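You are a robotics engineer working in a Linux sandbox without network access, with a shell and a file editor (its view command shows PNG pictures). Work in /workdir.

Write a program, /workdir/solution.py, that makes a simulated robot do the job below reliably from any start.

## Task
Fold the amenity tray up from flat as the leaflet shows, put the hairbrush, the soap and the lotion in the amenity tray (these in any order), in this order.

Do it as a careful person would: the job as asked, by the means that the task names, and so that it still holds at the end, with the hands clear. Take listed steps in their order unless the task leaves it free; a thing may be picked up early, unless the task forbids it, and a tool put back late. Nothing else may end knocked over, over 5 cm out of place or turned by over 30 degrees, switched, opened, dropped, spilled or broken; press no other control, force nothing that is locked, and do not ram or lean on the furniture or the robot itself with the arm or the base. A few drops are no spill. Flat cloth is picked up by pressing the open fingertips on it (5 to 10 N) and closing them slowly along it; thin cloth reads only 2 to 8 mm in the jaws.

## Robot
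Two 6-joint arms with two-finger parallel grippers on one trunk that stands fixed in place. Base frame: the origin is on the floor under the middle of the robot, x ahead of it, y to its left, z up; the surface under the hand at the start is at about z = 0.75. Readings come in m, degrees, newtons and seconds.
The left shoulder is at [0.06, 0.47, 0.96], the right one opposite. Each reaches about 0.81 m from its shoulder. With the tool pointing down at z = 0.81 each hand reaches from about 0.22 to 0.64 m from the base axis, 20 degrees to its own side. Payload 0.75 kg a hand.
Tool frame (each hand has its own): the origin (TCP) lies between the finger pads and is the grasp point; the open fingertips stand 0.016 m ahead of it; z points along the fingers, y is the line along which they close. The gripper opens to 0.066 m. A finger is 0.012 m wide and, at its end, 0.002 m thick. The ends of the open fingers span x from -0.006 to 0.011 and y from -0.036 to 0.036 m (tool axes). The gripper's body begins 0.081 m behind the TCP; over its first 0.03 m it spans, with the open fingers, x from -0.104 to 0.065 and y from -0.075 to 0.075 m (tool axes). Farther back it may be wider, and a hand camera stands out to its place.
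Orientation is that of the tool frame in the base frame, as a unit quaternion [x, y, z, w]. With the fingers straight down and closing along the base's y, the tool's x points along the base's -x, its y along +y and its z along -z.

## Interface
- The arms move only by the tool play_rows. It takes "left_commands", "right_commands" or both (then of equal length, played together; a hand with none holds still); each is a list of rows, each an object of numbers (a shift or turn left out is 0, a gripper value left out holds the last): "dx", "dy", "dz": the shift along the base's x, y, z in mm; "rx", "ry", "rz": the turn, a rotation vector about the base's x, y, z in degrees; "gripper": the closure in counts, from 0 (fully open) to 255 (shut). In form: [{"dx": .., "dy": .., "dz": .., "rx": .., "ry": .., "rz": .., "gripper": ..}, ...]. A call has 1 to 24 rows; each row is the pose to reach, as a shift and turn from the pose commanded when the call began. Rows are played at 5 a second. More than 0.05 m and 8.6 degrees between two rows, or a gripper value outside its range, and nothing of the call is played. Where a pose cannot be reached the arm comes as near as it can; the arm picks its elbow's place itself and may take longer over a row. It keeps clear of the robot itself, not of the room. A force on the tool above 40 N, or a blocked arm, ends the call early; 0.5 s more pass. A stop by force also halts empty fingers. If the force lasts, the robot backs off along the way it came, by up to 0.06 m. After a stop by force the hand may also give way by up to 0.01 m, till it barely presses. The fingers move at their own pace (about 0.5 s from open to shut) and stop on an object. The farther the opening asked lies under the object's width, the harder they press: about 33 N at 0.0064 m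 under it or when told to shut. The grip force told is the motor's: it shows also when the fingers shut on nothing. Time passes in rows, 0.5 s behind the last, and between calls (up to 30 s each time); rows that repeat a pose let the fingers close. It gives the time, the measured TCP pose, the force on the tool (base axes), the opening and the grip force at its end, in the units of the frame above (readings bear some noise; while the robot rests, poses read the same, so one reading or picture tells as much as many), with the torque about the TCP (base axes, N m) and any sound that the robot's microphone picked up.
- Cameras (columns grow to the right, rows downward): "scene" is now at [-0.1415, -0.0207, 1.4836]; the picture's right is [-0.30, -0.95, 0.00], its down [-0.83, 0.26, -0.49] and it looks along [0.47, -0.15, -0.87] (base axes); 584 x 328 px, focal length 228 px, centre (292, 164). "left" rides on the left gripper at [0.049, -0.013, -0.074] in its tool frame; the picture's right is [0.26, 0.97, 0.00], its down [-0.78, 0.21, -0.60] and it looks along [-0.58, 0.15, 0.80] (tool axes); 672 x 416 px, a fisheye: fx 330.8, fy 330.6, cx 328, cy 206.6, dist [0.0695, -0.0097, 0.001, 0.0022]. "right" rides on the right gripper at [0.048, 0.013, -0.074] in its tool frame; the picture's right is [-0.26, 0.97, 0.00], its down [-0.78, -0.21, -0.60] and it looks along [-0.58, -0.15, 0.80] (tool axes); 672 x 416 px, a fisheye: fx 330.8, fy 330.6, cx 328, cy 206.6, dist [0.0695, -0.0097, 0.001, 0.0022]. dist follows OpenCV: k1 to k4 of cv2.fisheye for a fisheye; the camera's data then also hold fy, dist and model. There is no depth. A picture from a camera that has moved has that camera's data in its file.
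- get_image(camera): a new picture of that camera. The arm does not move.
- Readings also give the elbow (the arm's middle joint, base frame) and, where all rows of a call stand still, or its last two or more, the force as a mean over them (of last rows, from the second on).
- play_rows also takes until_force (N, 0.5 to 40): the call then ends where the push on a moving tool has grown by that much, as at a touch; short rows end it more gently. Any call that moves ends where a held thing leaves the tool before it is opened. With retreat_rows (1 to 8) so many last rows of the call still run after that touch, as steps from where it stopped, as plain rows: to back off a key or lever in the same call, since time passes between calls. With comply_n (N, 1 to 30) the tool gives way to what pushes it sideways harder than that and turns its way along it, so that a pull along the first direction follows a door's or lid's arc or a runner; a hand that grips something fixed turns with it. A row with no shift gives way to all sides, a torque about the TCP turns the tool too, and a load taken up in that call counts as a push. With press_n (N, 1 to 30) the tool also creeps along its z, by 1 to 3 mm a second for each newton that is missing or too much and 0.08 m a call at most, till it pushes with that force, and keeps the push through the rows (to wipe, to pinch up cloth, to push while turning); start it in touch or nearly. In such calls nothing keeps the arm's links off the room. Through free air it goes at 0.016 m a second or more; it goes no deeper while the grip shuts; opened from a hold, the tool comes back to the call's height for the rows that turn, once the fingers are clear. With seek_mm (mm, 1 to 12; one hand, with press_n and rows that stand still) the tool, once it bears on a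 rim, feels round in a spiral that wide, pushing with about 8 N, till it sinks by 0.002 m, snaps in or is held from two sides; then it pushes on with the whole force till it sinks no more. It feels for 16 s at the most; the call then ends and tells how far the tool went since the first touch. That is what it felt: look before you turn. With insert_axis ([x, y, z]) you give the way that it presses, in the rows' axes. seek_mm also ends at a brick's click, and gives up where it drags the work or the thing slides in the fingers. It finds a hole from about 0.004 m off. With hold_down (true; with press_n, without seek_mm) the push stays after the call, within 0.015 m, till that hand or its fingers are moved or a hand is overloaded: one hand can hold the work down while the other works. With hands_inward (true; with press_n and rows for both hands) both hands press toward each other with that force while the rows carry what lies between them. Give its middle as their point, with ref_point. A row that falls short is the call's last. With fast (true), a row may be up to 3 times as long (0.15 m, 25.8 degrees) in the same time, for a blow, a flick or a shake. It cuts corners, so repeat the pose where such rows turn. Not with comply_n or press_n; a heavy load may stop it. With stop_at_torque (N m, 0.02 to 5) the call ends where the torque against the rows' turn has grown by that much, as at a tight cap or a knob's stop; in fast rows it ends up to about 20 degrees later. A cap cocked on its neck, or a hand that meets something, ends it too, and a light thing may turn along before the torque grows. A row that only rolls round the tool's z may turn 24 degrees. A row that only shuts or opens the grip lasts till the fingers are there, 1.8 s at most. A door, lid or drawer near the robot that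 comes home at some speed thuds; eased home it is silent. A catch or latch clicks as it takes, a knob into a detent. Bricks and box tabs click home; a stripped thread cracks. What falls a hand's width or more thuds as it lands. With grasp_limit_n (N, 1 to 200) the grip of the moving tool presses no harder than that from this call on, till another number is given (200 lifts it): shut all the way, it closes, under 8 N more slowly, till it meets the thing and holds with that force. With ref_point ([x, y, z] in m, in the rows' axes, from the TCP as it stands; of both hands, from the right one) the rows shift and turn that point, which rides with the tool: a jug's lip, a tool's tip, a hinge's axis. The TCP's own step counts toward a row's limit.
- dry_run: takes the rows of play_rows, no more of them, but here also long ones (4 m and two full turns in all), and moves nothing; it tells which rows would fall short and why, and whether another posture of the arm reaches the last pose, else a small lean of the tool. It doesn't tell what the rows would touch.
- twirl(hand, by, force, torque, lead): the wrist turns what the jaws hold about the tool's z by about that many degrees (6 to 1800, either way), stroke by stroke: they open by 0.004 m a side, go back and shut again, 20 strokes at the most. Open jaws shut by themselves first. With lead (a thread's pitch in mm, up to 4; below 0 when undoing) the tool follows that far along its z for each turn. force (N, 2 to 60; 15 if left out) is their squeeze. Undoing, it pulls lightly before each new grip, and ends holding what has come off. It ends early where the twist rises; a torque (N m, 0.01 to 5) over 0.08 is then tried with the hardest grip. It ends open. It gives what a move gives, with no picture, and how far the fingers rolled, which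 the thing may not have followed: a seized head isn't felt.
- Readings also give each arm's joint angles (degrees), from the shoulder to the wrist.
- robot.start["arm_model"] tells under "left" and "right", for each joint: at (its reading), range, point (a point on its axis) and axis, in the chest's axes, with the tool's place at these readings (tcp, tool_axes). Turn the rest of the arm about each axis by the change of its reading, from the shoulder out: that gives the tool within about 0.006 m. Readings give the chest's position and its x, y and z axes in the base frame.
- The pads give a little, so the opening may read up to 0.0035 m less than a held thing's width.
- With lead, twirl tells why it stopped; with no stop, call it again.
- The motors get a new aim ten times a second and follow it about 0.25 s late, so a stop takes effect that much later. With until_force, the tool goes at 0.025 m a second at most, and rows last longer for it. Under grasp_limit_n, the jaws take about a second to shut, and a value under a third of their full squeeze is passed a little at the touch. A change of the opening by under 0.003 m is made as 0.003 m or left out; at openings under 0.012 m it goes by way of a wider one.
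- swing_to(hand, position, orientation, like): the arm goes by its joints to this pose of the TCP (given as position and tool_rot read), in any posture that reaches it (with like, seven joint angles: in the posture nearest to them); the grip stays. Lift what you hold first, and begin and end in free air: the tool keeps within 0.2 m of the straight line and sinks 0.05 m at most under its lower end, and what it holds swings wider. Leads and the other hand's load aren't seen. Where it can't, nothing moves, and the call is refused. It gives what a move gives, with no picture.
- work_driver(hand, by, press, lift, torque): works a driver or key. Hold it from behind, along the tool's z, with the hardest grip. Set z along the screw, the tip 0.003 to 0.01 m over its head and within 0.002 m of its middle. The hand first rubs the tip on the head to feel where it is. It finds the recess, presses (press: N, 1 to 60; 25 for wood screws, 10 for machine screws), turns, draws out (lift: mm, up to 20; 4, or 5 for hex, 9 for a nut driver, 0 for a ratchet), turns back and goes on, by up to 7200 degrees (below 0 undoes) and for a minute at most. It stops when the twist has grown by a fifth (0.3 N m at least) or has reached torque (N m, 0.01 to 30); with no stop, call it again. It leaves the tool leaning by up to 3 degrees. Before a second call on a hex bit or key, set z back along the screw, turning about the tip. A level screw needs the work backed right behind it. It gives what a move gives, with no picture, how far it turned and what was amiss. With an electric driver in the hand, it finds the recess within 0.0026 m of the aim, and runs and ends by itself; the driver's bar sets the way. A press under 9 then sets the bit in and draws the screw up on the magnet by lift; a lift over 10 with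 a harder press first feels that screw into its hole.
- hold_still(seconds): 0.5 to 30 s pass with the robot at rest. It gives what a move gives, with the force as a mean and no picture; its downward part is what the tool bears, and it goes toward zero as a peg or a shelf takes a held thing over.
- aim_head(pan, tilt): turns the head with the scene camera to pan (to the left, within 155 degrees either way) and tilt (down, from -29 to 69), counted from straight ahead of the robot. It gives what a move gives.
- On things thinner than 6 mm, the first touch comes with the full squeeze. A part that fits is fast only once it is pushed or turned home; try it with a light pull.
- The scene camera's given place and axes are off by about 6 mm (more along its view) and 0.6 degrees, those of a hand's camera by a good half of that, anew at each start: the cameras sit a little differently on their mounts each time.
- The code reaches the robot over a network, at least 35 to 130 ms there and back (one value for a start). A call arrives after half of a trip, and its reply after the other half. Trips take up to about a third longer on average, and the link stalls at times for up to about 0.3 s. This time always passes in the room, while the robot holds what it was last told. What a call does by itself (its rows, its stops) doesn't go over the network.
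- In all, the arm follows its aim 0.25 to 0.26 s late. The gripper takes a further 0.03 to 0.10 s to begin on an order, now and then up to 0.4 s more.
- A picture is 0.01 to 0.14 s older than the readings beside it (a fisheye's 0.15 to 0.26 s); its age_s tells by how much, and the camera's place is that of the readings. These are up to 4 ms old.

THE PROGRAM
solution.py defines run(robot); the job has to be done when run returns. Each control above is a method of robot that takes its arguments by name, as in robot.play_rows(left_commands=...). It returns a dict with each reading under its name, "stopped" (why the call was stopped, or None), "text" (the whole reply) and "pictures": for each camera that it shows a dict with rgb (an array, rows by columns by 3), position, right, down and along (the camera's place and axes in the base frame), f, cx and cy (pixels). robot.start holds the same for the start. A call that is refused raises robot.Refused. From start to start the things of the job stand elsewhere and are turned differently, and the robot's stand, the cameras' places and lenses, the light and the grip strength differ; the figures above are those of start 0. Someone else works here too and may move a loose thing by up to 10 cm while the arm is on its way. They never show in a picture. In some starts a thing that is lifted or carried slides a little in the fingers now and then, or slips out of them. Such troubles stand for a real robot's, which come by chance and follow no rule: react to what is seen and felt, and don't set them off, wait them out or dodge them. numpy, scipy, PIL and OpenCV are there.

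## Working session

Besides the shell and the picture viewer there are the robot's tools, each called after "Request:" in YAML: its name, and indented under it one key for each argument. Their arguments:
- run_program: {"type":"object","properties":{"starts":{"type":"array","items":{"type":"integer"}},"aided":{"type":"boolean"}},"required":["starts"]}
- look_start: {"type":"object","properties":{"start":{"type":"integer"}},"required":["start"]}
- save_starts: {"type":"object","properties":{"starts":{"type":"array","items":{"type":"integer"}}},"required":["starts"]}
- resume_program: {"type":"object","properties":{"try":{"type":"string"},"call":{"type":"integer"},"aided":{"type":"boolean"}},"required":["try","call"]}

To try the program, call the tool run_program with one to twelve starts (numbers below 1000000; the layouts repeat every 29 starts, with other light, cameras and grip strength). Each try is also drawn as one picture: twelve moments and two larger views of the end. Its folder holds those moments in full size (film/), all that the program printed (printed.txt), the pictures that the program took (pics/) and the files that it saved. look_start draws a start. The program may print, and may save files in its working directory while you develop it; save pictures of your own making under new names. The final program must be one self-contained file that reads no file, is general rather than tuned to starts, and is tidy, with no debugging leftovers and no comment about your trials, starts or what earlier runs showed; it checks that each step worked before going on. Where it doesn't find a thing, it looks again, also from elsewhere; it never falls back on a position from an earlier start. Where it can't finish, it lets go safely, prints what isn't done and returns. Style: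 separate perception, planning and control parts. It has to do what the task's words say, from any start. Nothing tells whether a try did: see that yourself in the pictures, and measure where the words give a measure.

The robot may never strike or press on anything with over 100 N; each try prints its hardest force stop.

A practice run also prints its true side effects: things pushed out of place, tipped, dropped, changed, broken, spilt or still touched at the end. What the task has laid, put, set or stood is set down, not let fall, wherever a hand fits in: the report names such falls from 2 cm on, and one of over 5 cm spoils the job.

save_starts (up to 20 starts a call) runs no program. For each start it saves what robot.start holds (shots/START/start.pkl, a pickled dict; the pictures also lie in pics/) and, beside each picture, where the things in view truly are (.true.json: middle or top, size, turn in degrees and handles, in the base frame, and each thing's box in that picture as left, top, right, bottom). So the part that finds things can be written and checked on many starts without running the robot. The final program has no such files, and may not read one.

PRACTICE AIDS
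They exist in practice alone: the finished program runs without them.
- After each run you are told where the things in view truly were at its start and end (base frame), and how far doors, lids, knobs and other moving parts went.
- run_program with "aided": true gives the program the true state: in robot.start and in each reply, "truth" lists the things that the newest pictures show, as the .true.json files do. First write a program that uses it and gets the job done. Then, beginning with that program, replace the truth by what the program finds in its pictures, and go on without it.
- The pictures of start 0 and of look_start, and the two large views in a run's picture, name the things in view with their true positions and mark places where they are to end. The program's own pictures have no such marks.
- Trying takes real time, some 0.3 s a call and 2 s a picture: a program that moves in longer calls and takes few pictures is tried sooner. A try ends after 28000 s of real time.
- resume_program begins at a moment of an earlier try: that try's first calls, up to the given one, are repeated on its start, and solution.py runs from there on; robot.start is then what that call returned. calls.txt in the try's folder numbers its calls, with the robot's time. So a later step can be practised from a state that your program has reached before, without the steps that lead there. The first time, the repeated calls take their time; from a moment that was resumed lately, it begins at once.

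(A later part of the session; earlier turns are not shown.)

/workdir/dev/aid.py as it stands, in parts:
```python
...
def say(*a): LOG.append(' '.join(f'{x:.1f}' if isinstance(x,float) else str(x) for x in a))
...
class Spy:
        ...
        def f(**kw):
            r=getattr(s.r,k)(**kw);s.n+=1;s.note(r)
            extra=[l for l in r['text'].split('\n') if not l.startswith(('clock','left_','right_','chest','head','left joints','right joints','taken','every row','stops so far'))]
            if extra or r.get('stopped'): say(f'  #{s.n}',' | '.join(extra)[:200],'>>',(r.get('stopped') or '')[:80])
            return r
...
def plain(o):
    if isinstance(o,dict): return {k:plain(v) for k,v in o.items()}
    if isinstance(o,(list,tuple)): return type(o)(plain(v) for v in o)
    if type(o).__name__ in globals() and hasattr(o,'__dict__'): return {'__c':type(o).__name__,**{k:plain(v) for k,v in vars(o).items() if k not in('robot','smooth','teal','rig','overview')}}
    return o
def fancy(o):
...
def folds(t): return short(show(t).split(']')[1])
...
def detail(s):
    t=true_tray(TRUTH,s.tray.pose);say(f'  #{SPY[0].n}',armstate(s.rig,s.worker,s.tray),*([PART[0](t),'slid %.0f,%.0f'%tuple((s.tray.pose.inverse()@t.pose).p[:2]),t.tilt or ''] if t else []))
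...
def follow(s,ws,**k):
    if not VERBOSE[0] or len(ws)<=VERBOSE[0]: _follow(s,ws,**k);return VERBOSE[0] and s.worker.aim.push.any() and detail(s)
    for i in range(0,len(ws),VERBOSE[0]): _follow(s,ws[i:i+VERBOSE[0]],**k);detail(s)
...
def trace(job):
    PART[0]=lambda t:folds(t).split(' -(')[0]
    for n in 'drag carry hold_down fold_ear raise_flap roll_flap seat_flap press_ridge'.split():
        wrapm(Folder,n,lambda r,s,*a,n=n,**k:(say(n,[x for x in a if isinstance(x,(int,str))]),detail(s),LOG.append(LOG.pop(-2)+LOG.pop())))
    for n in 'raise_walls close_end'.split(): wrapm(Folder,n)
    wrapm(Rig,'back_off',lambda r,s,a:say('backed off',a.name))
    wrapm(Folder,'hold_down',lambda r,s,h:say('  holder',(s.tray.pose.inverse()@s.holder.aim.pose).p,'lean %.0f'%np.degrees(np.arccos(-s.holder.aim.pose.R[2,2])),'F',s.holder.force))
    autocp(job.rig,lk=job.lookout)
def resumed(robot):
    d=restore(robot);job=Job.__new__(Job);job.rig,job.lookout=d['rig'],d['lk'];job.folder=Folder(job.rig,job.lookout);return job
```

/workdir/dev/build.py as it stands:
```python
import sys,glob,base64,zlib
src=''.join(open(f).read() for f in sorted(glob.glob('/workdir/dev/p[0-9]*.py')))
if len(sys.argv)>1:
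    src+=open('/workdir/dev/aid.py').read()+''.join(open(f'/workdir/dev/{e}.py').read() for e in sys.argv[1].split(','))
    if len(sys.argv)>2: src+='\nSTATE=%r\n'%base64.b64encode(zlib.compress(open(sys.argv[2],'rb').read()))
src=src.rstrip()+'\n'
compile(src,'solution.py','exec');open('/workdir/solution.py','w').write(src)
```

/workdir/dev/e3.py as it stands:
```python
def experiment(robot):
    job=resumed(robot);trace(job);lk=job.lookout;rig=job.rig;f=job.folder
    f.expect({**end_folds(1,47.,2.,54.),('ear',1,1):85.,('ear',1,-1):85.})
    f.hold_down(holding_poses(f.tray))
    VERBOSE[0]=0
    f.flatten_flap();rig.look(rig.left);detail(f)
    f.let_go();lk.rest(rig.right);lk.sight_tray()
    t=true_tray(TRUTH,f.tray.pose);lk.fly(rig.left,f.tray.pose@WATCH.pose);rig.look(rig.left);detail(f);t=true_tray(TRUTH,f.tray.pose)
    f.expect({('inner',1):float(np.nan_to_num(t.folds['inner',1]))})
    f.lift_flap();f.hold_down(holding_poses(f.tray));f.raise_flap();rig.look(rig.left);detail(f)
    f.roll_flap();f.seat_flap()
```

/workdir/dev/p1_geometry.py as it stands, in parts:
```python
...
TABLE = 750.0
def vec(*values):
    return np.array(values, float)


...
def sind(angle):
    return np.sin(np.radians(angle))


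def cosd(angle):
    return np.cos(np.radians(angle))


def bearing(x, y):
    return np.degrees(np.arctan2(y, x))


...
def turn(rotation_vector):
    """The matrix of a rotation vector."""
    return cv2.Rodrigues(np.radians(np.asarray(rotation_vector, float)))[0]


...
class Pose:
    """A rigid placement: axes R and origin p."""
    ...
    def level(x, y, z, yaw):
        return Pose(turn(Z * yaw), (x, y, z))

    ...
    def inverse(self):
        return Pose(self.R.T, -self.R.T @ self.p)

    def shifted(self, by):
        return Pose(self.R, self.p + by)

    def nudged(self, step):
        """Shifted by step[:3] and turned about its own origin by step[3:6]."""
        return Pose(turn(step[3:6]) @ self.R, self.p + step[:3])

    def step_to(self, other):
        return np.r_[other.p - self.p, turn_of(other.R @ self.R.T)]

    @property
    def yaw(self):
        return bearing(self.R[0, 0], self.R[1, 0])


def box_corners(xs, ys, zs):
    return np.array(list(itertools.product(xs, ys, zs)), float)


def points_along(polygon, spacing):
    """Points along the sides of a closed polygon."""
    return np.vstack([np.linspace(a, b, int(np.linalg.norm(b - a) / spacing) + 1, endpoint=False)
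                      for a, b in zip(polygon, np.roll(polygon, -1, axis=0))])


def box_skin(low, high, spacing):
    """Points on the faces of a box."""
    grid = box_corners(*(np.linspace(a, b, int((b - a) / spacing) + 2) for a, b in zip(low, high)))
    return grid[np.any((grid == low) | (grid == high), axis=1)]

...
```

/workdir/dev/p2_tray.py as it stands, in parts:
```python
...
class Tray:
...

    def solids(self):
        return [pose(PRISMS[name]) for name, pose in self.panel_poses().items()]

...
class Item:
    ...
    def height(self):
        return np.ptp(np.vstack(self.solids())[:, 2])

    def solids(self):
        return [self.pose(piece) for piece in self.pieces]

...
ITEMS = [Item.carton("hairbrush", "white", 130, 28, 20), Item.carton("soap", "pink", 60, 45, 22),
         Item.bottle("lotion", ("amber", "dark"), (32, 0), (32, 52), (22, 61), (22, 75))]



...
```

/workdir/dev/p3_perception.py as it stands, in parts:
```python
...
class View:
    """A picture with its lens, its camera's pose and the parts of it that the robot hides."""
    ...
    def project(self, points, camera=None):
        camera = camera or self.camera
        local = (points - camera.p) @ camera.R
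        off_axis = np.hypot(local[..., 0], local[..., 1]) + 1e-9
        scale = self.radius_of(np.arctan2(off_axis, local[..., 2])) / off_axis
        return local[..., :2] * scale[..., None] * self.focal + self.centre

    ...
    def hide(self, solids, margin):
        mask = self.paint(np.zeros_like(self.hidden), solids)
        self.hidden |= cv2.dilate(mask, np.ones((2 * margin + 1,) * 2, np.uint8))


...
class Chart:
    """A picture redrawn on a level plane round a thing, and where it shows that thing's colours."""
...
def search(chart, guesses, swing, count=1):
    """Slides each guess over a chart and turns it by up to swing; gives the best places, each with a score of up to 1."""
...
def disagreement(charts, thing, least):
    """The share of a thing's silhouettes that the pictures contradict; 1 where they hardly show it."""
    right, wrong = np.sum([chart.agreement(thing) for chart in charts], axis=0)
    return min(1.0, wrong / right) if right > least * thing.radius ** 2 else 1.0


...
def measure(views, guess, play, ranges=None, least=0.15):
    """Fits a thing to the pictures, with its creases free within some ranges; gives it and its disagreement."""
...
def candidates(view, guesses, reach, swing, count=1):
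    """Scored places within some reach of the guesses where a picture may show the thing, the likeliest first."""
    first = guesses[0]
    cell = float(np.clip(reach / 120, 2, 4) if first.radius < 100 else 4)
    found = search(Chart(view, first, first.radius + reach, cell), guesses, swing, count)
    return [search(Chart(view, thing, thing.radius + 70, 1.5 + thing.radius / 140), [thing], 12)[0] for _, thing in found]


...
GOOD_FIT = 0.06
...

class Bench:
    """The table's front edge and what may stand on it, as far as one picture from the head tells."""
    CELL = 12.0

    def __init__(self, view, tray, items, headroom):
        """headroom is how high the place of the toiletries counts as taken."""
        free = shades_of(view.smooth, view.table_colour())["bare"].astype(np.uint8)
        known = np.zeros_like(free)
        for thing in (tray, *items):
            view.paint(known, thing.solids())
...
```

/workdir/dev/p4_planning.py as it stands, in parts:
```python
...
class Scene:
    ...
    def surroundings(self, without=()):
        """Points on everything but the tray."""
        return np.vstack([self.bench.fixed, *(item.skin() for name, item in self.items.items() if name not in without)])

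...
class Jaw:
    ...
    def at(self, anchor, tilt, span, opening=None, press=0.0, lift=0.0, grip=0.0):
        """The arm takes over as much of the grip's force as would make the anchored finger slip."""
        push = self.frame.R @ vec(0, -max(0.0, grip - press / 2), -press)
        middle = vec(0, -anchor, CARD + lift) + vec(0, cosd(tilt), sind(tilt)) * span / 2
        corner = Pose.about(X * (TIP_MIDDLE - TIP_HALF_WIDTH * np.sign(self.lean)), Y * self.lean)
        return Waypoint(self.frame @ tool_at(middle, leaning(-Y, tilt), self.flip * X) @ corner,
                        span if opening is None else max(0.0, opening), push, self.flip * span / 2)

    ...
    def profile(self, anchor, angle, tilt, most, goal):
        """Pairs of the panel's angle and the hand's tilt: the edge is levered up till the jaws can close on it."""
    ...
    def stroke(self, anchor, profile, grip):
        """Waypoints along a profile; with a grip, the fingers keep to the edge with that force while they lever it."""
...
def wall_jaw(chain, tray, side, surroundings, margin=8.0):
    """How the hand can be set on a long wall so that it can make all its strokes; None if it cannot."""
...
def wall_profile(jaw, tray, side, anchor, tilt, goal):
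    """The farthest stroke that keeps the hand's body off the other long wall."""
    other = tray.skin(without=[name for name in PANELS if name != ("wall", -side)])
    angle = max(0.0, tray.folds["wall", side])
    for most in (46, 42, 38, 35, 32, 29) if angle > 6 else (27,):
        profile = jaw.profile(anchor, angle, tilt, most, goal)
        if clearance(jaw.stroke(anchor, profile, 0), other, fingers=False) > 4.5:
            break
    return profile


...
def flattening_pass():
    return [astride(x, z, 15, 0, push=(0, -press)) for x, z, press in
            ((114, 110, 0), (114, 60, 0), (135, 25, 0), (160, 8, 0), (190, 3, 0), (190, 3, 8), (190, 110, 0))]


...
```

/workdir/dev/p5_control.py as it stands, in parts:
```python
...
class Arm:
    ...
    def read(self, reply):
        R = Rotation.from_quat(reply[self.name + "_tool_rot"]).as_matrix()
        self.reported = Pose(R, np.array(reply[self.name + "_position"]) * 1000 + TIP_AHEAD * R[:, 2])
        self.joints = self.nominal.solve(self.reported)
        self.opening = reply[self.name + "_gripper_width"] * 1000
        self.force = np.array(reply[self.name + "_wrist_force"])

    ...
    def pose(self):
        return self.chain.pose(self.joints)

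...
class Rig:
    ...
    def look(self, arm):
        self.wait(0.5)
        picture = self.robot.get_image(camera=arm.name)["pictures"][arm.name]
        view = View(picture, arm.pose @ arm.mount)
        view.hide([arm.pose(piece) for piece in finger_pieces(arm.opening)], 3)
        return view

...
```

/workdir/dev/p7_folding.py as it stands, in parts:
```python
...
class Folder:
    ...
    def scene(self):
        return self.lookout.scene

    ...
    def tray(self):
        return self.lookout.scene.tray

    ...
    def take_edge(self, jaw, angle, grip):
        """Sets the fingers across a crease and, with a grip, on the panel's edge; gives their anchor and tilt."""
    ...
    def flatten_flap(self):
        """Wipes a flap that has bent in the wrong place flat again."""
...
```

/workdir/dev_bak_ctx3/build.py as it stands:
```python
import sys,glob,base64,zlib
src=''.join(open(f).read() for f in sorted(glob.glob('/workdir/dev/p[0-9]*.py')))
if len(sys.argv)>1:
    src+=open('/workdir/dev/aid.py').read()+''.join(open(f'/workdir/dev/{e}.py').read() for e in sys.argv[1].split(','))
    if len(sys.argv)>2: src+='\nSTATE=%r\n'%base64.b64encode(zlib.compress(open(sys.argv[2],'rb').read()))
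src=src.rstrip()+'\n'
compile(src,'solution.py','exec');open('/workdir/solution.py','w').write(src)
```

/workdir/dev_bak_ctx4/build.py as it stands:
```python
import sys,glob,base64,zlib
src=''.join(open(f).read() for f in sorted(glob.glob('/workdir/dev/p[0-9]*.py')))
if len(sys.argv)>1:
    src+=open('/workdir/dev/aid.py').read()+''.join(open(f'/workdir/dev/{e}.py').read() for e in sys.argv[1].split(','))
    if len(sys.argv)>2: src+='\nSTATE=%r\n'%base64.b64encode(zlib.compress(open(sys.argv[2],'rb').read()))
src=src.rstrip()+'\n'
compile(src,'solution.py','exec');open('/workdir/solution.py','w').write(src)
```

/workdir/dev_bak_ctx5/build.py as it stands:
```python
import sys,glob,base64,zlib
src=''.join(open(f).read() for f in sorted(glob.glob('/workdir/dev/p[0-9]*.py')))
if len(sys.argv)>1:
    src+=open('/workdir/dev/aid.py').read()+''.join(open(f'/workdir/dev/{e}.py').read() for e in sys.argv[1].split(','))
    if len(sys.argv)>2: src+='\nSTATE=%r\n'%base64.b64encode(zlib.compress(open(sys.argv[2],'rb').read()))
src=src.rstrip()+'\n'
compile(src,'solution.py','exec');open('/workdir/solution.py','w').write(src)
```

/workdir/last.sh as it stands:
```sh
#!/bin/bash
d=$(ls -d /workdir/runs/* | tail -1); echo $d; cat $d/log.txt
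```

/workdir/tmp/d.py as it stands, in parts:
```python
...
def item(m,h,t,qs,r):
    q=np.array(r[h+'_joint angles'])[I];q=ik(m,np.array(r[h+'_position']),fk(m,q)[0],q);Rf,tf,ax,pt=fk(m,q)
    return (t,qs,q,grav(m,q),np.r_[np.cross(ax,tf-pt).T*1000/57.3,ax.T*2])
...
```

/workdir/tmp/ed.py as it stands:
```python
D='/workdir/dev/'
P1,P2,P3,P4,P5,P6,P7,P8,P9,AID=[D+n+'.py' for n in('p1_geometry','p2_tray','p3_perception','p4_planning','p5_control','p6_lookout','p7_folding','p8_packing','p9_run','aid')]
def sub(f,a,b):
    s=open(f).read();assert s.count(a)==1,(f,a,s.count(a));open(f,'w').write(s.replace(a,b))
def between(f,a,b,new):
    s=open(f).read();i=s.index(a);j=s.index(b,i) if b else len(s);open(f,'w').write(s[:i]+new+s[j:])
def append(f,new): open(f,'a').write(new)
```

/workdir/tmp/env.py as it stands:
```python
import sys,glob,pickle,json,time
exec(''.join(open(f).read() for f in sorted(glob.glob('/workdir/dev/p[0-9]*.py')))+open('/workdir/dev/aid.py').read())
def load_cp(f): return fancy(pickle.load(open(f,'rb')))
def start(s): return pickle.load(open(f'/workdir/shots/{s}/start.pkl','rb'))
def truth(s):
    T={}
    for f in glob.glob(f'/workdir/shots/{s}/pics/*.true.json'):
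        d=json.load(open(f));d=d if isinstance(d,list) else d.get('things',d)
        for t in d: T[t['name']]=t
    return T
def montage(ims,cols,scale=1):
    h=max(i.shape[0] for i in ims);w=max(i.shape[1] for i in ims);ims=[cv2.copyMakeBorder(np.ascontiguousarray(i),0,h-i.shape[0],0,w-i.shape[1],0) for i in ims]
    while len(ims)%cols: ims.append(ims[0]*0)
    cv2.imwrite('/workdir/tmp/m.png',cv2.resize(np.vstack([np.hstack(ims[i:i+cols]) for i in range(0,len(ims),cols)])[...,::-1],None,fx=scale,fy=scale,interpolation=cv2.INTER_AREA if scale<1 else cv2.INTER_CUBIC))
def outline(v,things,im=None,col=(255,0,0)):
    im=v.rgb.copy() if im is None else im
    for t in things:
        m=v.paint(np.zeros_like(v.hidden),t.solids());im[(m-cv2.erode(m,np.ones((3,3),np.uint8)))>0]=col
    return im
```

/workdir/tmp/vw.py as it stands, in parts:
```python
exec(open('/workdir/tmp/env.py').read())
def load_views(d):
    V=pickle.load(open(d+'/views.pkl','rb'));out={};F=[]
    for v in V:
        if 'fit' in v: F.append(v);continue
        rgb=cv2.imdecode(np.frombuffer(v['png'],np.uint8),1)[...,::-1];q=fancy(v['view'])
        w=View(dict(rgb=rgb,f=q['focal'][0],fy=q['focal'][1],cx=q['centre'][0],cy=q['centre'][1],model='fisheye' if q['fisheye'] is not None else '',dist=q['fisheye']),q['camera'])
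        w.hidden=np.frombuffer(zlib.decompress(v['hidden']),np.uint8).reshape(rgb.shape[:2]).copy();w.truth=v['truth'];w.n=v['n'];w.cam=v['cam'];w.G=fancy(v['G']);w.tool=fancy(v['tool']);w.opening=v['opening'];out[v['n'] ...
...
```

Request:
resume_program:
  try: "076_start1"
  call: 472
  aided: true

```text
start 1: the program ran to its end; ended at 1111 s after 5 calls; force stops 1, the hardest at 49 N; side effects: amenity right roll is still touched; picture: runs/078_start1/film.png
truly, at the start (base frame, m): amenity tray middle [0.473, 0.091, 0.751], turned 79.0 degrees; hairbrush middle [0.391, -0.389, 0.768], turned -4.0 degrees; amenity tray inside top [0.469, 0.092, 0.753], turned 79.0 degrees; soap middle [0.357, -0.303, 0.769], turned -4.0 degrees; lotion middle [0.447, -0.31, 0.795], turned -4.0 degrees; toiletries board middle [0.394, -0.341, 0.754], turned -4.0 degrees; folding leaflet middle [0.631, -0.361, 0.883], turned -92.0 degrees; amenity tray back wall middle [0.391, 0.108, 0.751], turned to -0.0 degrees (shut 90.0, open 0.0); amenity tray left back ear middle [0.369, -0.011, 0.751], turned to 0.0 degrees (shut 90.0, open 0.0); amenity tray left inner wall middle [0.438, -0.082, 0.751], turned to -0.0 degrees (shut 90.0, open 0.0); amenity tray left wall top middle [0.443, -0.056, 0.751], turned to -0.0 degrees (shut 90.0, open 0.0); amenity tray left outer wall middle [0.449, -0.029, 0.751], turned to 0.0 degrees (shut 90.0, open 0.0); amenity tray right back ear middle [0.416, 0.226, 0.751], turned to -0.0 degrees (shut 90.0, open 0.0); amenity tray left front ear middle [0.529, -0.043, 0.751], turned to -0.0 degrees (shut 90.0, open 0.0); amenity tray right outer wall middle [0.497, 0.212, 0.751], turned to 0.0 degrees (shut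 90.0, open 0.0); amenity tray right wall top middle [0.502, 0.238, 0.751], turned to -0.0 degrees (shut 90.0, open 0.0)
truly, at the end (base frame, m): amenity tray middle [0.392, 0.102, 0.751], turned -114.0 degrees; hairbrush middle [0.391, -0.389, 0.768], turned -4.0 degrees; amenity tray inside top [0.396, 0.101, 0.753], turned -114.0 degrees; soap middle [0.357, -0.303, 0.769], turned -4.0 degrees; lotion middle [0.447, -0.31, 0.795], turned -4.0 degrees; amenity tray right wall top middle [0.354, 0.016, 0.799], turned to 90.5 degrees (shut 90.0, open 0.0); amenity tray right outer wall middle [0.352, 0.013, 0.776], turned to 90.5 degrees (shut 90.0, open 0.0); amenity tray right inner wall middle [0.355, 0.019, 0.776], turned to 88.7 degrees (shut 90.0, open 0.0); amenity tray right back ear middle [0.385, 0.002, 0.775], turned to 90.0 degrees (shut 90.0, open 0.0); amenity tray left inner wall middle [0.446, 0.223, 0.814], turned to 54.0 degrees (shut 90.0, open 0.0); amenity tray left front ear middle [0.401, 0.204, 0.774], turned to 86.0 degrees (shut 90.0, open 0.0); amenity tray left wall top middle [0.447, 0.225, 0.789], turned to 0.4 degrees (shut 90.0, open 0.0); amenity tray left outer wall middle [0.439, 0.207, 0.769], turned to 46.0 degrees (shut 90.0, open 0.0); amenity tray front wall middle [0.338, 0.126, 0.776], turned to 89.6 degrees (shut 90.0, open 0.0); amenity tray left back ear middle [0.462, 0.176, 0.775], turned to 87.0 degrees (shut 90.0, open 0.0); amenity tray back wall middle [0.447, 0.078, 0.776], turned to 88.2 degrees (shut 90.0, open 0.0)
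truly, parts that move: amenity tray back wall turns from 90 (shut) to 0 (open) degrees: -0 at the start, -0 to 145.4 on the way, 88.2 at the end; amenity tray left back ear turns from 90 (shut) to 0 (open) degrees: 0 at the start, -20.4 to 146.4 on the way, 87 at the end; amenity tray left inner wall turns from 90 (shut) to 0 (open) degrees: -0 at the start, -0 to 109.1 on the way, 54 at the end; amenity tray left wall top turns from 90 (shut) to 0 (open) degrees: -0 at the start, -11.8 to 15.6 on the way, 0.4 at the end; amenity tray left outer wall turns from 90 (shut) to 0 (open) degrees: 0 at the start, -0.1 to 88.9 on the way, 46 at the end; amenity tray right back ear turns from 90 (shut) to 0 (open) degrees: -0 at the start, -20.4 to 137.9 on the way, 90 at the end; amenity tray left front ear turns from 90 (shut) to 0 (open) degrees: -0 at the start, -24.5 to 132.9 on the way, 86 at the end; amenity tray right outer wall turns from 90 (shut) to 0 (open) degrees: 0 at the start, -0.1 to 90.5 on the way, 90.5 at the end
```

```bash
cd /workdir; ./last.sh | cut -c1-200 | grep -v "^ *\(File\|~\|\^\|try\|self\)"
```

```text
/workdir/runs/078_start1
#478 !! confirm_tray the tray has moved
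#478 !! hold_down the tray has moved
#478 !! hold_down the tray has moved
Traceback (most recent call last):
<run_path>.Setback: the tray has moved

calls 478 real 15.8
```

```bash
cd /workdir; sed -i 's/^    f.expect({\*\*end_folds(1,47/    for a in rig.arms: a.lose_track();a.adrift=True\n&/' dev/e3.py; python3 dev/build.py e3 runs/076_start1/cp473.pkl
```

```text
(no output)
```

Request:
resume_program:
  try: "076_start1"
  call: 472
  aided: true

```text
start 1: the program ran to its end; ended at 1244 s after 52 calls; force stops 0; side effects: amenity is still touched; amenity left back ear is still touched; amenity left inner is still touched; picture: runs/079_start1/film.png
truly, at the start (base frame, m): amenity tray middle [0.473, 0.091, 0.751], turned 79.0 degrees; hairbrush middle [0.391, -0.389, 0.768], turned -4.0 degrees; amenity tray inside top [0.469, 0.092, 0.753], turned 79.0 degrees; soap middle [0.357, -0.303, 0.769], turned -4.0 degrees; lotion middle [0.447, -0.31, 0.795], turned -4.0 degrees; toiletries board middle [0.394, -0.341, 0.754], turned -4.0 degrees; folding leaflet middle [0.631, -0.361, 0.883], turned -92.0 degrees; amenity tray back wall middle [0.391, 0.108, 0.751], turned to -0.0 degrees (shut 90.0, open 0.0); amenity tray left back ear middle [0.369, -0.011, 0.751], turned to 0.0 degrees (shut 90.0, open 0.0); amenity tray left inner wall middle [0.438, -0.082, 0.751], turned to -0.0 degrees (shut 90.0, open 0.0); amenity tray left wall top middle [0.443, -0.056, 0.751], turned to -0.0 degrees (shut 90.0, open 0.0); amenity tray left outer wall middle [0.449, -0.029, 0.751], turned to 0.0 degrees (shut 90.0, open 0.0); amenity tray right back ear middle [0.416, 0.226, 0.751], turned to -0.0 degrees (shut 90.0, open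 0.0); amenity tray left front ear middle [0.529, -0.043, 0.751], turned to -0.0 degrees (shut 90.0, open 0.0); amenity tray right outer wall middle [0.497, 0.212, 0.751], turned to 0.0 degrees (shut 90.0, open 0.0); amenity tray right wall top middle [0.502, 0.238, 0.751], turned to -0.0 degrees (shut 90.0, open 0.0)
truly, at the end (base frame, m): amenity tray middle [0.389, 0.079, 0.751], turned -115.0 degrees; hairbrush middle [0.391, -0.389, 0.768], turned -4.0 degrees; amenity tray inside top [0.392, 0.077, 0.753], turned -115.0 degrees; soap middle [0.357, -0.303, 0.769], turned -4.0 degrees; lotion middle [0.447, -0.31, 0.795], turned -4.0 degrees; amenity tray left back ear middle [0.46, 0.153, 0.775], turned to 84.6 degrees (shut 90.0, open 0.0); amenity tray left outer wall middle [0.44, 0.19, 0.757], turned to 12.9 degrees (shut 90.0, open 0.0); amenity tray left inner wall middle [0.445, 0.201, 0.78], turned to 120.8 degrees (shut 90.0, open 0.0); amenity tray left front ear middle [0.399, 0.184, 0.775], turned to 78.9 degrees (shut 90.0, open 0.0); amenity tray front wall middle [0.334, 0.104, 0.776], turned to 88.4 degrees (shut 90.0, open 0.0); amenity tray right inner wall middle [0.35, -0.004, 0.776], turned to 88.7 degrees (shut 90.0, open 0.0); amenity tray right outer wall middle [0.347, -0.01, 0.776], turned to 89.4 degrees (shut 90.0, open 0.0); amenity tray right wall top middle [0.349, -0.007, 0.8], turned to 90.4 degrees (shut 90.0, open 0.0); amenity tray right back ear middle [0.379, -0.022, 0.775], turned to 89.5 degrees (shut 90.0, open 0.0); amenity tray back wall middle [0.443, 0.054, 0.776], turned to 89.0 degrees (shut 90.0, open 0.0); left desk drawer middle [0.466, 0.135, 0.628], slid to 0.0 (shut 0.0, open 0.36)
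truly, parts that move: amenity tray back wall turns from 90 (shut) to 0 (open) degrees: -0 at the start, -0 to 89.2 on the way, 89 at the end; amenity tray left back ear turns from 90 (shut) to 0 (open) degrees: 0 at the start, 0 to 87.4 on the way, 84.6 at the end; amenity tray left inner wall turns from 90 (shut) to 0 (open) degrees: -0 at the start, -0 to 154.7 on the way, 120.8 at the end; amenity tray left wall top turns from 90 (shut) to 0 (open) degrees: -0 at the start, -5 to 11.8 on the way, 4.5 at the end; amenity tray left outer wall turns from 90 (shut) to 0 (open) degrees: 0 at the start, 0 to 68.3 on the way, 12.9 at the end; amenity tray right back ear turns from 90 (shut) to 0 (open) degrees: -0 at the start, -0 to 89.5 on the way, 89.5 at the end; amenity tray left front ear turns from 90 (shut) to 0 (open) degrees: -0 at the start, -0 to 91.3 on the way, 78.9 at the end; amenity tray right outer wall turns from 90 (shut) to 0 (open) degrees: 0 at the start, 0 to 89.4 on the way, 89.4 at the end
```

```bash
cd /workdir; sed -i 's/$/ /' /dev/null; cat last.sh; ./last.sh | cut -c1-200 | grep -v "^ *\(File\|~\|\^\|try\|self\)"
```

```text
#!/bin/bash
d=$(ls -d /workdir/runs/* | tail -1); echo $d; cat $d/log.txt
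/workdir/runs/079_start1
hold_down []  #482 tip 120,58,99 e 1,1,0 F -1,-1,-1 w 65.8/66 G 0  W 90,88 +(e 86,87 o 46,0,54) slid -1,2 
  holder [-37.1  22.9   2.3] lean 20 F [-2.7 -2.2 15.2]
  #489 tip 190,-0,110 e 0,-0,-0 F 0,-1,-2 w 0.0/0 G 23  W 90,88 +(e 79,nan o 13,-2,22) slid -0,1 
#499 sight 0.000 0.016 err [-0.5 -2.7] -0.4 T [388.9 80.2 65.1] W 90,88 +(e 79,87 o 13,-2,22) -(e nan,nan o 89,90,89) |  W 88,91 +(e 85,85 o 0,0,0) -(e 90,90 o 90,90,90)
  #502 tip 125,59,99 e -1,0,0 F -1,-3,-1 w 65.7/66 G 0  W 90,88 +(e 79,87 o 13,-2,22) slid 0,3 
hold_down []  #509 tip 115,60,100 e 0,1,2 F 0,-1,-1 w 65.7/66 G 0  W 90,88 +(e 79,87 o 13,-2,22) slid -9,-0 
  holder [-37.1  22.9   2.3] lean 20 F [ 0.2  0.3 14.6]
raise_flap []  #517 tip 180,0,126 e -1,0,-1 F -0,0,-2 w 49.6/50 G 0  W 88,88 +(e 81,87 o 29,2,62) slid -10,-1 
  #519 tip 180,0,126 e -1,0,-0 F 0,-0,-3 w 49.6/50 G 0  W 88,88 +(e 81,87 o 29,2,62) slid -10,-1 
#525 !! roll_flap the fingers did not close on the three layers of the end wall
Traceback (most recent call last):
<run_path>.Setback: the fingers did not close on the three layers of the end wall

calls 525 real 161.6
sed: couldn't edit /dev/null: not a regular file
```

```bash
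cd /workdir; cat > tmp/e.py <<'E'
exec(open('/workdir/tmp/ed.py').read())
between(P7,"    def flatten_flap(self):","    def raise_flap","")
between(P4,"def flattening_pass():","def seating_grip","")
E
python3 tmp/e.py
cat > last.sh <<'E'
#!/bin/bash
d=$(ls -d /workdir/runs/* | tail -1); echo $d; cut -c1-${1:-200} $d/log.txt | grep -v "^ *\(File\|~\|\^\|try: r\)"
E
cat > dev/e3.py <<'E'
def experiment(robot):
    job=resumed(robot);trace(job);lk=job.lookout;rig=job.rig;f=job.folder
    PART[0]=lambda t:'W %.0f,%.0f e %.0f'%(t.folds['wall',1],t.folds['wall',-1],t.folds['ear',1,1])+' q %s M %s'%(rig.left.joints.round(),rig.reply['left_moment'])
    side=1;angle=f.tray.folds['wall',side];jaw=wall_jaw(f.worker.chain,f.tray,side,f.scene.surroundings());upright=f.tray.at(Pose())
    anchor,tilt=f.take_edge(jaw,angle,0);detail(f);profile=wall_profile(jaw,upright,side,anchor,tilt,150);steps=jaw.stroke(anchor,profile,0);say(anchor,jaw.flip,profile[-1],len(steps))
    for i in range(0,len(steps),3):
        try: f.follow(steps[i:i+3])
        finally: rig.look(rig.left);say(np.array(profile[min(i+2,len(steps)-1)]));detail(f);LOG.append(LOG.pop(-2)+LOG.pop())
E
python3 dev/build.py e3 runs/076_start18/cp218.pkl
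```

```text
(no output)
```

Request:
resume_program:
  try: "076_start18"
  call: 218
  aided: true

```text
start 18: the program ran to its end; ended at 497 s after 27 calls; force stops 1, the hardest at 44 N; side effects: amenity back is still touched; amenity front is still touched; picture: runs/080_start18/film.png
truly, at the start (base frame, m): amenity tray middle [0.529, 0.222, 0.751], turned -86.0 degrees; hairbrush middle [0.5, -0.133, 0.768], turned 98.0 degrees; amenity tray inside top [0.533, 0.223, 0.753], turned -86.0 degrees; soap middle [0.424, -0.184, 0.769], turned 98.0 degrees; lotion middle [0.411, -0.095, 0.795], turned 98.0 degrees; amenity tray front wall middle [0.446, 0.217, 0.751], turned to -0.0 degrees (shut 90.0, open 0.0); amenity tray left front ear middle [0.439, 0.338, 0.751], turned to -0.0 degrees (shut 90.0, open 0.0); amenity tray right front ear middle [0.455, 0.097, 0.751], turned to 0.0 degrees (shut 90.0, open 0.0); amenity tray left outer wall middle [0.521, 0.345, 0.751], turned to 0.0 degrees (shut 90.0, open 0.0); amenity tray left wall top middle [0.519, 0.372, 0.751], turned to -0.0 degrees (shut 90.0, open 0.0); amenity tray right outer wall middle [0.536, 0.1, 0.751], turned to 0.0 degrees (shut 90.0, open 0.0); amenity tray left inner wall middle [0.517, 0.399, 0.751], turned to -0.0 degrees (shut 90.0, open 0.0); amenity tray right wall top middle [0.538, 0.073, 0.751], turned to -0.0 degrees (shut 90.0, open 0.0); toiletries board middle [0.453, -0.139, 0.754], turned 98.0 degrees; amenity tray back wall middle [0.612, 0.228, 0.751], turned to -0.0 degrees (shut 90.0, open 0.0); amenity tray right inner wall middle [0.54, 0.046, 0.751], turned to -0.0 degrees (shut 90.0, open 0.0)
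truly, at the end (base frame, m): amenity tray middle [0.479, 0.225, 0.751], turned -88.0 degrees; hairbrush middle [0.5, -0.133, 0.768], turned 98.0 degrees; amenity tray inside top [0.483, 0.225, 0.753], turned -88.0 degrees; soap middle [0.424, -0.184, 0.769], turned 98.0 degrees; lotion middle [0.411, -0.095, 0.795], turned 98.0 degrees; amenity tray back wall middle [0.522, 0.227, 0.769], turned to 132.8 degrees (shut 90.0, open 0.0); amenity tray front wall middle [0.415, 0.223, 0.775], turned to 77.1 degrees (shut 90.0, open 0.0); amenity tray right back ear middle [0.528, 0.106, 0.769], turned to -1.4 degrees (shut 90.0, open 0.0); amenity tray right outer wall middle [0.484, 0.103, 0.752], turned to 0.0 degrees (shut 90.0, open 0.0); amenity tray left back ear middle [0.519, 0.347, 0.769], turned to -1.4 degrees (shut 90.0, open 0.0); amenity tray left outer wall middle [0.475, 0.348, 0.752], turned to 0.0 degrees (shut 90.0, open 0.0); amenity tray right front ear middle [0.42, 0.102, 0.774], turned to -0.1 degrees (shut 90.0, open 0.0); amenity tray left front ear middle [0.411, 0.344, 0.774], turned to -0.2 degrees (shut 90.0, open 0.0); amenity tray right wall top middle [0.485, 0.075, 0.752], turned to -0.0 degrees (shut 90.0, open 0.0); left desk drawer middle [0.516, 0.285, 0.628], slid to 0.0 (shut 0.0, open 0.36); amenity tray right inner wall middle [0.486, 0.049, 0.752], turned to -0.0 degrees (shut 90.0, open 0.0)
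truly, parts that move: amenity tray front wall turns from 90 (shut) to 0 (open) degrees: -0 at the start, -0 to 133 on the way, 77.1 at the end; amenity tray left front ear turns from 90 (shut) to 0 (open) degrees: -0 at the start, -0.2 to -0 on the way, -0.2 at the end; amenity tray right front ear turns from 90 (shut) to 0 (open) degrees: 0 at the start, -0.1 to 0.1 on the way, -0.1 at the end; amenity tray left outer wall turns from 90 (shut) to 0 (open) degrees: 0 at the start, 0 to 0.4 on the way, 0 at the end; amenity tray left wall top turns from 90 (shut) to 0 (open) degrees: -0 at the start, -0 to -0 on the way, -0 at the end; amenity tray right outer wall turns from 90 (shut) to 0 (open) degrees: 0 at the start, 0 to 0.4 on the way, 0 at the end; amenity tray left inner wall turns from 90 (shut) to 0 (open) degrees: -0 at the start, -0 to -0 on the way, -0 at the end; amenity tray right wall top turns from 90 (shut) to 0 (open) degrees: -0 at the start, -0 to -0 on the way, -0 at the end
```

```bash
cd /workdir; ./last.sh 230
```

```text
/workdir/runs/080_start18
  #224 tip -1,47,4 e -1,1,1 F 0,1,21 w 61.6/62 G 0 W 69,79 e -0 q [ 28.  48.  72.   1.  59. -60.] M [0.0, 0.59, 0.01] slid -1,0 
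43.3 -1 (np.float64(150.0), 42) 25
[74.7  4.8]  #227 tip -1,44,6 e -1,-0,1 F 2,3,18 w 54.3/53 G 0 W 78,79 e -0 q [ 29.  45.  78.  -2.  53. -57.] M [-0.03, 0.57, 0.04] slid -1,1 
[85. 12.]  #230 tip -1,41,9 e -1,-1,1 F 2,3,16 w 51.0/50 G 0 W 89,79 e -0 q [ 31.  40.  86.  -8.  42. -51.] M [-0.08, 0.38, 0.02] slid -1,1 
[95.2 19.2]  #233 tip -1,39,12 e -1,-0,0 F 2,2,17 w 47.5/46 G 0 W 98,79 e -0 q [ 32.  37.  93. -18.  34. -41.] M [0.03, 0.44, 0.06] slid -1,1 
[105.5  26.4]  #236 tip -1,35,13 e -1,-1,0 F 3,4,14 w 41.3/42 G 0 W 112,79 e -0 q [ 35.  35. 100. -34.  27. -24.] M [0.05, 0.26, 0.11] slid -1,1 
[115.8  33.5]  #239 tip -1,32,14 e -1,-1,0 F 4,5,14 w 37.2/36 G 0 W 121,79 e -0 q [ 37.  34. 105. -58.  23.   0.] M [0.02, 0.11, 0.11] slid -1,1 
[126.   40.7]  #242 tip -1,28,15 e -1,-1,0 F -0,-1,29 w 29.5/29 G 3 W 134,77 e -1 q [ 39.  35. 110. -83.  24.  27.] M [-0.27, 2.3, -0.12] slid -1,1 
  #243 stopped in row 3 (left hand): the force on the tool passed its limit at 44 N (the readings are from after the stop); the commanded pose is now the measured one >> stopped in row 3 (left hand): the force on the tool passed i
[136.3  42. ]  #245 tip -1,29,19 e 0,0,0 F -1,0,3 w 22.7/23 G 2 W 133,77 e -1 q [ 40.  34. 111. -88.  26.  33.] M [-0.05, -0.02, -0.05] slid -1,0 
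n
    try: experiment(spy)
    try: f.follow(steps[i:i+3])
    if not VERBOSE[0] or len(ws)<=VERBOSE[0]: _follow(s,ws,**k);return VERBOSE[0] and s.worker.aim.push.any() and detail(s)
    self.rig.move(self.worker, *placed(self.tray.pose, waypoints), **options)
    self.call("play_rows", **{arm.name + "_commands": arm.rows_for(batch)}, **options)
    raise Setback(f"a move was stopped ({stop})")
<run_path>.Setback: a move was stopped (stopped in row 3 (left hand): the force on the tool passed its limit at 44 N (the readings are from after the stop); the commanded pose is now the measured one)

calls 245 real 45.3
```

```bash
cd /workdir; cat > tmp/e.py <<'E'
exec(open('/workdir/tmp/ed.py').read())
sub(P4,'''    for most in (46, 42, 38, 35, 32, 29) if angle > 6 else (27,):''','''    needed = np.interp(tray.folds["wall", -side], (40, 60), (4.5, 8.5))
    for most in (46, 42, 40, 38, 36, 34, 32, 29) if angle > 6 else (27,):''')
sub(P4,"other, fingers=False) > 4.5:","other, fingers=False) > needed:")
E
python3 tmp/e.py; cat > tmp/t2.py <<'E'
__name__='x';exec(open('/workdir/tmp/vw.py').read())
import os
D={}
for s in (1,2,3,9,13,18,21,25):
    V,F=load_views(f'runs/076_start{s}');cps=sorted(int(f.split('cp')[-1][:-4]) for f in glob.glob(f'runs/076_start{s}/cp*.pkl'))
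    heads=[n for n,v in V.items() if v.cam=='scene' and n<cps[0]]
    vs=[v for n,v in V.items() if heads[-1]<=n<cps[0]]
    D[s]=dict(cp=f'runs/076_start{s}/cp{cps[0]}.pkl',views=[{**vars(v),'smooth':None,'teal':None,'camera':plain(v.camera),'G':plain(v.G),'tool':plain(v.tool)} for v in vs]);print(s,[v.n for v in vs])
pickle.dump(D,open('tmp/itemviews.pkl','wb'))
E
python3 tmp/t2.py; cat > tmp/iv.py <<'E'
exec(open('/workdir/tmp/env.py').read())
def label(im,s): im=np.ascontiguousarray(im);cv2.putText(im,s,(5,22),0,0.7,(255,0,0),2);return im
def mk(d):
    w=View(dict(rgb=d['rgb'],f=d['focal'][0],fy=d['focal'][1],cx=d['centre'][0],cy=d['centre'][1],model='fisheye' if d['fisheye'] is not None else '',dist=d['fisheye']),fancy(d['camera']))
    w.hidden=d['hidden'];w.truth=d['truth'];w.n=d['n'];w.G=fancy(d['G']);w.tool=fancy(d['tool']);return w
IV={s:dict(cp=d['cp'],views=[mk(v) for v in d['views']]) for s,d in pickle.load(open('/workdir/tmp/itemviews.pkl','rb')).items()}
def true_items(s):
    T={};[T.update(v.truth) for v in IV[s]['views']];G=IV[s]['views'][-1].G
    return {it.name:it.at(G@Pose.level(*(np.array(T[it.name]['centre'])*1000),T[it.name]['yaw'])) for it in ITEMS if it.name in T}
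E
cat > tmp/t3.py <<'E'
exec(open('/workdir/tmp/iv.py').read())
ims=[]
for s,k in ((1,1),(1,7),(9,2),(9,8),(18,7),(21,8)):
    v=IV[s]['views'][min(k,len(IV[s]['views'])-1)];ims.append(label(outline(v,true_items(s).values()),f'{s} {v.n}'))
montage(ims,3,0.75)
print(IV[1]['views'][1].truth['lotion'])
E
python3 tmp/t3.py
```

```text
1 [60, 63, 66, 69, 72, 75, 78, 81, 84]
2 [63, 66, 69, 73, 77, 80, 83, 86, 89]
3 [59, 62, 65, 68, 71, 74, 77, 80, 83]
9 [59, 62, 65, 68, 71, 74, 77, 80, 83]
13 [60, 63, 66, 69, 72, 75, 78, 81, 85]
18 [57, 60, 63, 66, 69, 72, 75, 78, 81]
21 [55, 58, 61, 64, 67, 70, 73, 76, 79]
25 [55, 58, 61, 64, 67, 70, 73, 76, 79]
{'name': 'lotion', 'centre': [0.447, -0.31, 0.795], 'size': [0.032, 0.032, 0.075], 'yaw': -4.0, 'tilt': 0, 'foot_top_z': [0.758, 0.833]}
```

View /workdir/tmp/m.png

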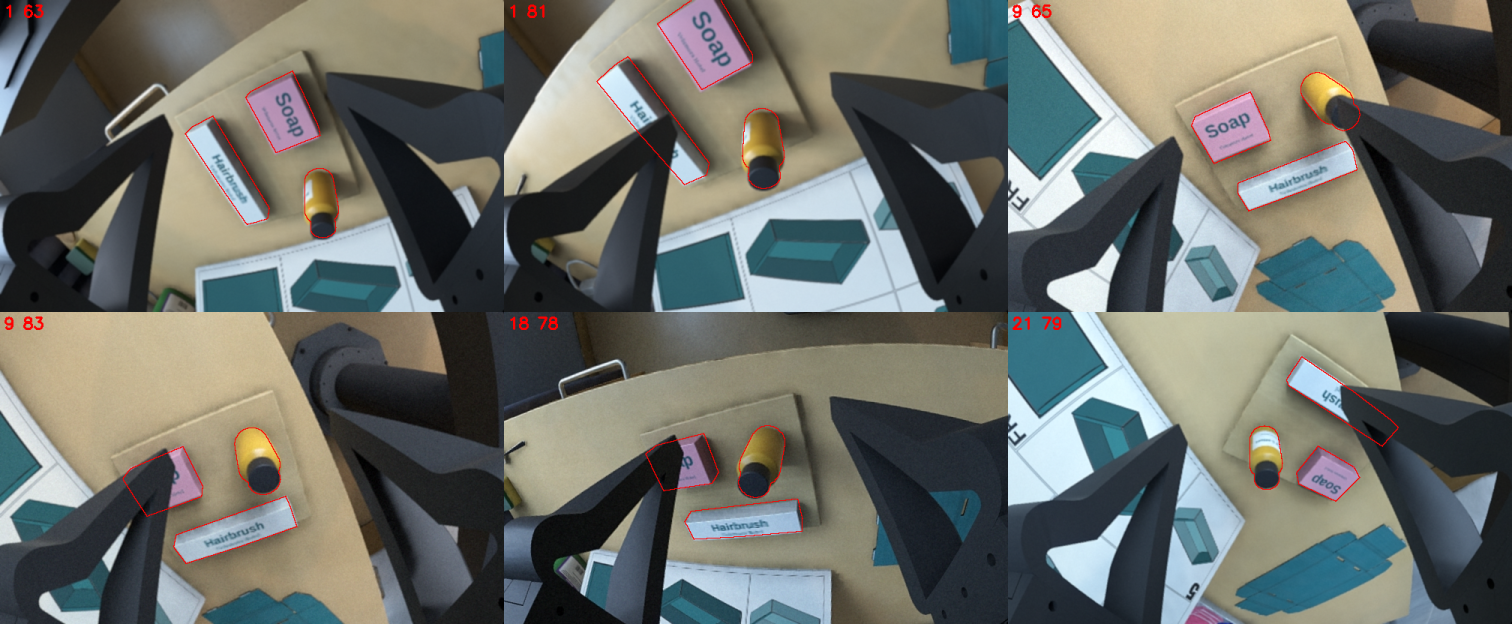

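```bash
cd /workdir; cat > tmp/t3.py <<'E'
exec(open('/workdir/tmp/iv.py').read())
ims=[]
for s in IV:
  for k in (7,8):
    v=IV[s]['views'][k];it=true_items(s)['lotion'];c=v.project(it.pose.p).astype(int)
    im=cv2.getRectSubPix(v.rgb,(90,130),tuple(map(float,c)));im=cv2.resize(im,None,fx=2.2,fy=2.2,interpolation=cv2.INTER_CUBIC)
    for w,z in ((32,0),(32,46),(22,61),(22,75)):
        P=it.pose(np.array([(w/2*cosd(a),w/2*sind(a),z-37.5) for a in range(0,360,20)]))
        for p in (v.project(P)-c+(44.5,64.5)+0.5)*2.2-0.5: cv2.circle(im,tuple(np.round(p).astype(int)),0,(255,0,0),2)
    ims.append(label(im,str(s)))
montage(ims,8,1)
E
python3 tmp/t3.py
```

```text
(no output)
```

View /workdir/tmp/m.png

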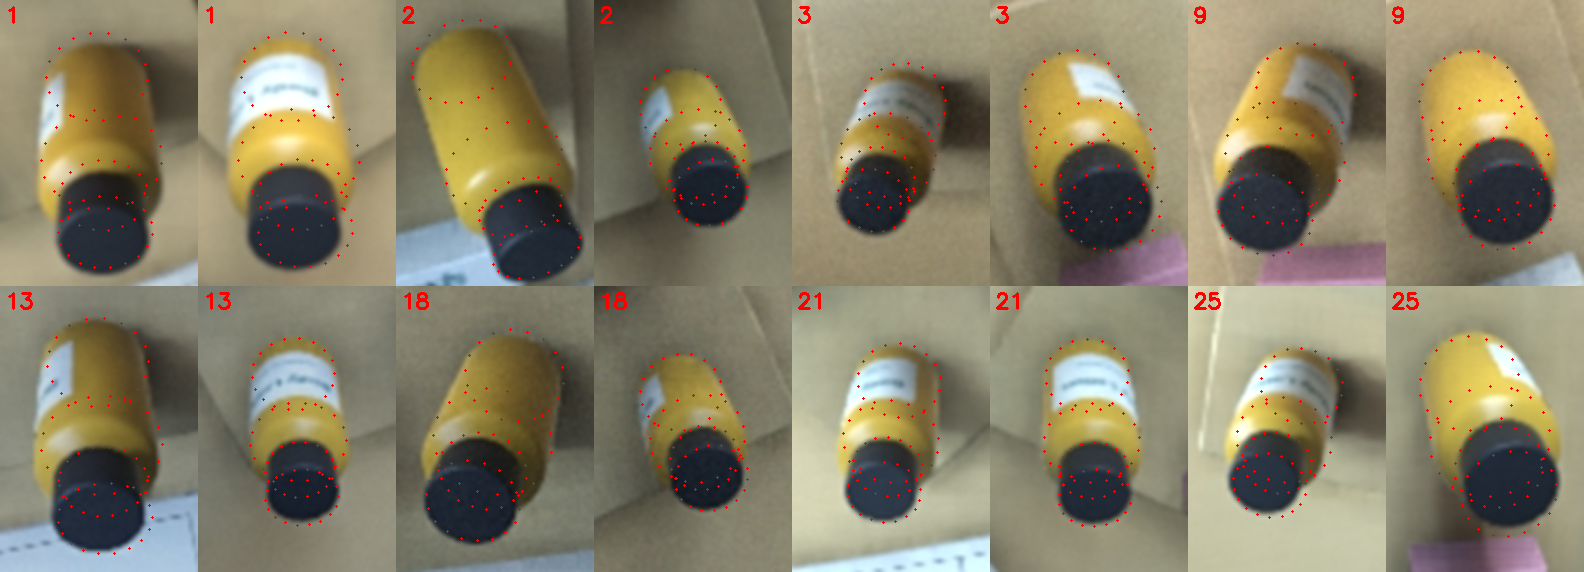

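```bash
cd /workdir; cat > tmp/e.py <<'E'
exec(open('/workdir/tmp/ed.py').read())
sub(P2,"(32, 0), (32, 52), (22, 61), (22, 75))]\n\n","(32, 0), (32, 49), (21.5, 58), (21.5, 75))]\n")
between(P2,"    @property\n    def height(self):","    def solids(self):\n        return [self.pose(piece)",'''    @property
    def upright(self):
        return self.round and self.pose.R[2, 2] > 0.8

    def footing(self):
        """A level frame under the item, with x along its length, and the item's extent in that frame."""
        axes = self.pose.R * self.size
        along = axes[:, np.hypot(*axes[:2]).argmax()]
        corners = np.vstack(self.solids())
        frame = Pose.level(*self.pose.p[:2], corners[:, 2].min(), bearing(*along[:2]))
        return frame, np.ptp(frame.inverse()(corners), axis=0)

    def stances(self, place):
        """The item as it stands and as it lies when it has fallen over, at about the table's height."""
        fallen = Y if self.round else X
        items = [self.at(Pose(R, vec(*place[:2], 0))) for R in (np.eye(3), turn(fallen * 90))]
        return [item.at(item.pose.shifted(Z * (TABLE + 5 - item.footing()[0].p[2]))) for item in items]

''')
sub(P3,'''class Bench:
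''','''ITEM_PLAY, ITEM_NUDGE = vec(10, 10, 5, 0, 0, 10), vec(3, 3, 0.5, 0, 0, 3)


def screened(view, tray, place):
    """A picture without the parts where the tray's panels stand between the camera and a place."""
    view = copy.copy(view)
    view.hidden = view.hidden.copy()
    for corners in tray.solids():
        normal = corners[len(corners) // 2] - corners[0]
        if (normal @ (view.camera.p - corners[0])) * (normal @ (place - corners[0])) < 0:
            view.hide([corners], 3)
    return view


def measure_item(views, guess, tray, play=ITEM_PLAY):
    play = play * (1, 1, 1, 1, 1, not guess.upright)
    return measure([screened(view, tray, guess.pose.p) for view in views], guess, play)


def find_item(views, item, tray, place, reach):
    """An item as it was or, failing that, within some reach of a place; gives it and its disagreement."""
    fit = measure_item(views, item, tray)
    for stance, view in itertools.product(item.stances(place), views):
        if fit[1] > GOOD_FIT:
            swing = 0 if stance.upright else 180 if item.round else 90
            for _, guess in candidates(screened(view, tray, place), [stance], reach, swing, 2):
                fit = min(fit, measure_item(views, guess, tray), key=lambda pair: pair[1])
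    return fit


class Bench:
''')
sub(P3,'''    return [search(Chart(view, thing, thing.radius + 70, 1.5 + thing.radius / 140), [thing], 12)[0] for _, thing in found]''','''    return [search(Chart(view, thing, thing.radius + 70, 1.5 + thing.radius / 140), [thing], min(swing, 12))[0]
            for _, thing in found]''')
E
python3 tmp/e.py; sed -n 1,30p dev/p1_geometry.py; sed -n '/^def faces_of/,$p' dev/p1_geometry.py; sed -n '/^class Pose/,/^class Chain/p' dev/p1_geometry.py | grep -A1 "def "
```

```text
"""Folds the roll-end amenity tray and packs the hairbrush, the soap and the lotion into it.

Lengths are in millimetres and angles in degrees, except at the robot's interface.
"""
import contextlib
import itertools
import re
from dataclasses import dataclass, field, replace

import cv2
import numpy as np
from scipy import ndimage
from scipy.optimize import least_squares
from scipy.spatial import ConvexHull, cKDTree
from scipy.spatial.transform import Rotation

# ======================================================================================
# Geometry
# ======================================================================================

X, Y, Z = np.eye(3)
SIDES = (1, -1)
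TABLE = 750.0


def vec(*values):
    return np.array(values, float)


def unit(v):
def faces_of(pieces):
    """The planes that bound each of some convex pieces."""
    return np.array([np.resize(np.unique(ConvexHull(piece).equations.round(6), axis=0), (8, 4)) for piece in pieces])


def gap_to(faces, points):
    """About how far the nearest point is from the nearest piece; negative inside one."""
    return (faces[..., :3] @ points.T + faces[..., 3:]).max(axis=1).min(initial=500.0)


BODY_FACES = faces_of(HAND_BODY)
FINGER_FACES = faces_of(finger_pieces(0)[:len(FINGER_SECTIONS) - 1])
BODY_SKIN = np.vstack([box_skin(piece[0], piece[-1], 22) for piece in HAND_BODY])


def hand_gap(pose, opening, points, fingers=True):
    """The clearance between a hand and some points."""
    local = pose.inverse()(points)
    local = local[np.all(np.abs(local - (-25, 0, -120)) < (130, 116, 170), axis=1)]
    gap = gap_to(BODY_FACES, local)
    local[:, 1] = np.abs(local[:, 1]) - opening / 2
    return min(gap, gap_to(FINGER_FACES, local)) if fingers else gap


def hand_skin(pose, opening):
    return pose(np.vstack([BODY_SKIN, *finger_pieces(opening)]))

    def __init__(self, R=None, p=(0, 0, 0)):
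        self.R = np.eye(3) if R is None else R
--
    def level(x, y, z, yaw):
        return Pose(turn(Z * yaw), (x, y, z))
--
    def about(point, rotation_vector):
        R = turn(rotation_vector)
--
    def __matmul__(self, other):
        return Pose(self.R @ other.R, self.R @ other.p + self.p)
--
    def __call__(self, points):
        return np.asarray(points, float) @ self.R.T + self.p
--
    def inverse(self):
        return Pose(self.R.T, -self.R.T @ self.p)
--
    def shifted(self, by):
        return Pose(self.R, self.p + by)
--
    def nudged(self, step):
        """Shifted by step[:3] and turned about its own origin by step[3:6]."""
--
    def step_to(self, other):
        return np.r_[other.p - self.p, turn_of(other.R @ self.R.T)]
--
    def yaw(self):
        return bearing(self.R[0, 0], self.R[1, 0])
--
def box_corners(xs, ys, zs):
    return np.array(list(itertools.product(xs, ys, zs)), float)
--
def points_along(polygon, spacing):
    """Points along the sides of a closed polygon."""
--
def box_skin(low, high, spacing):
    """Points on the faces of a box."""
```

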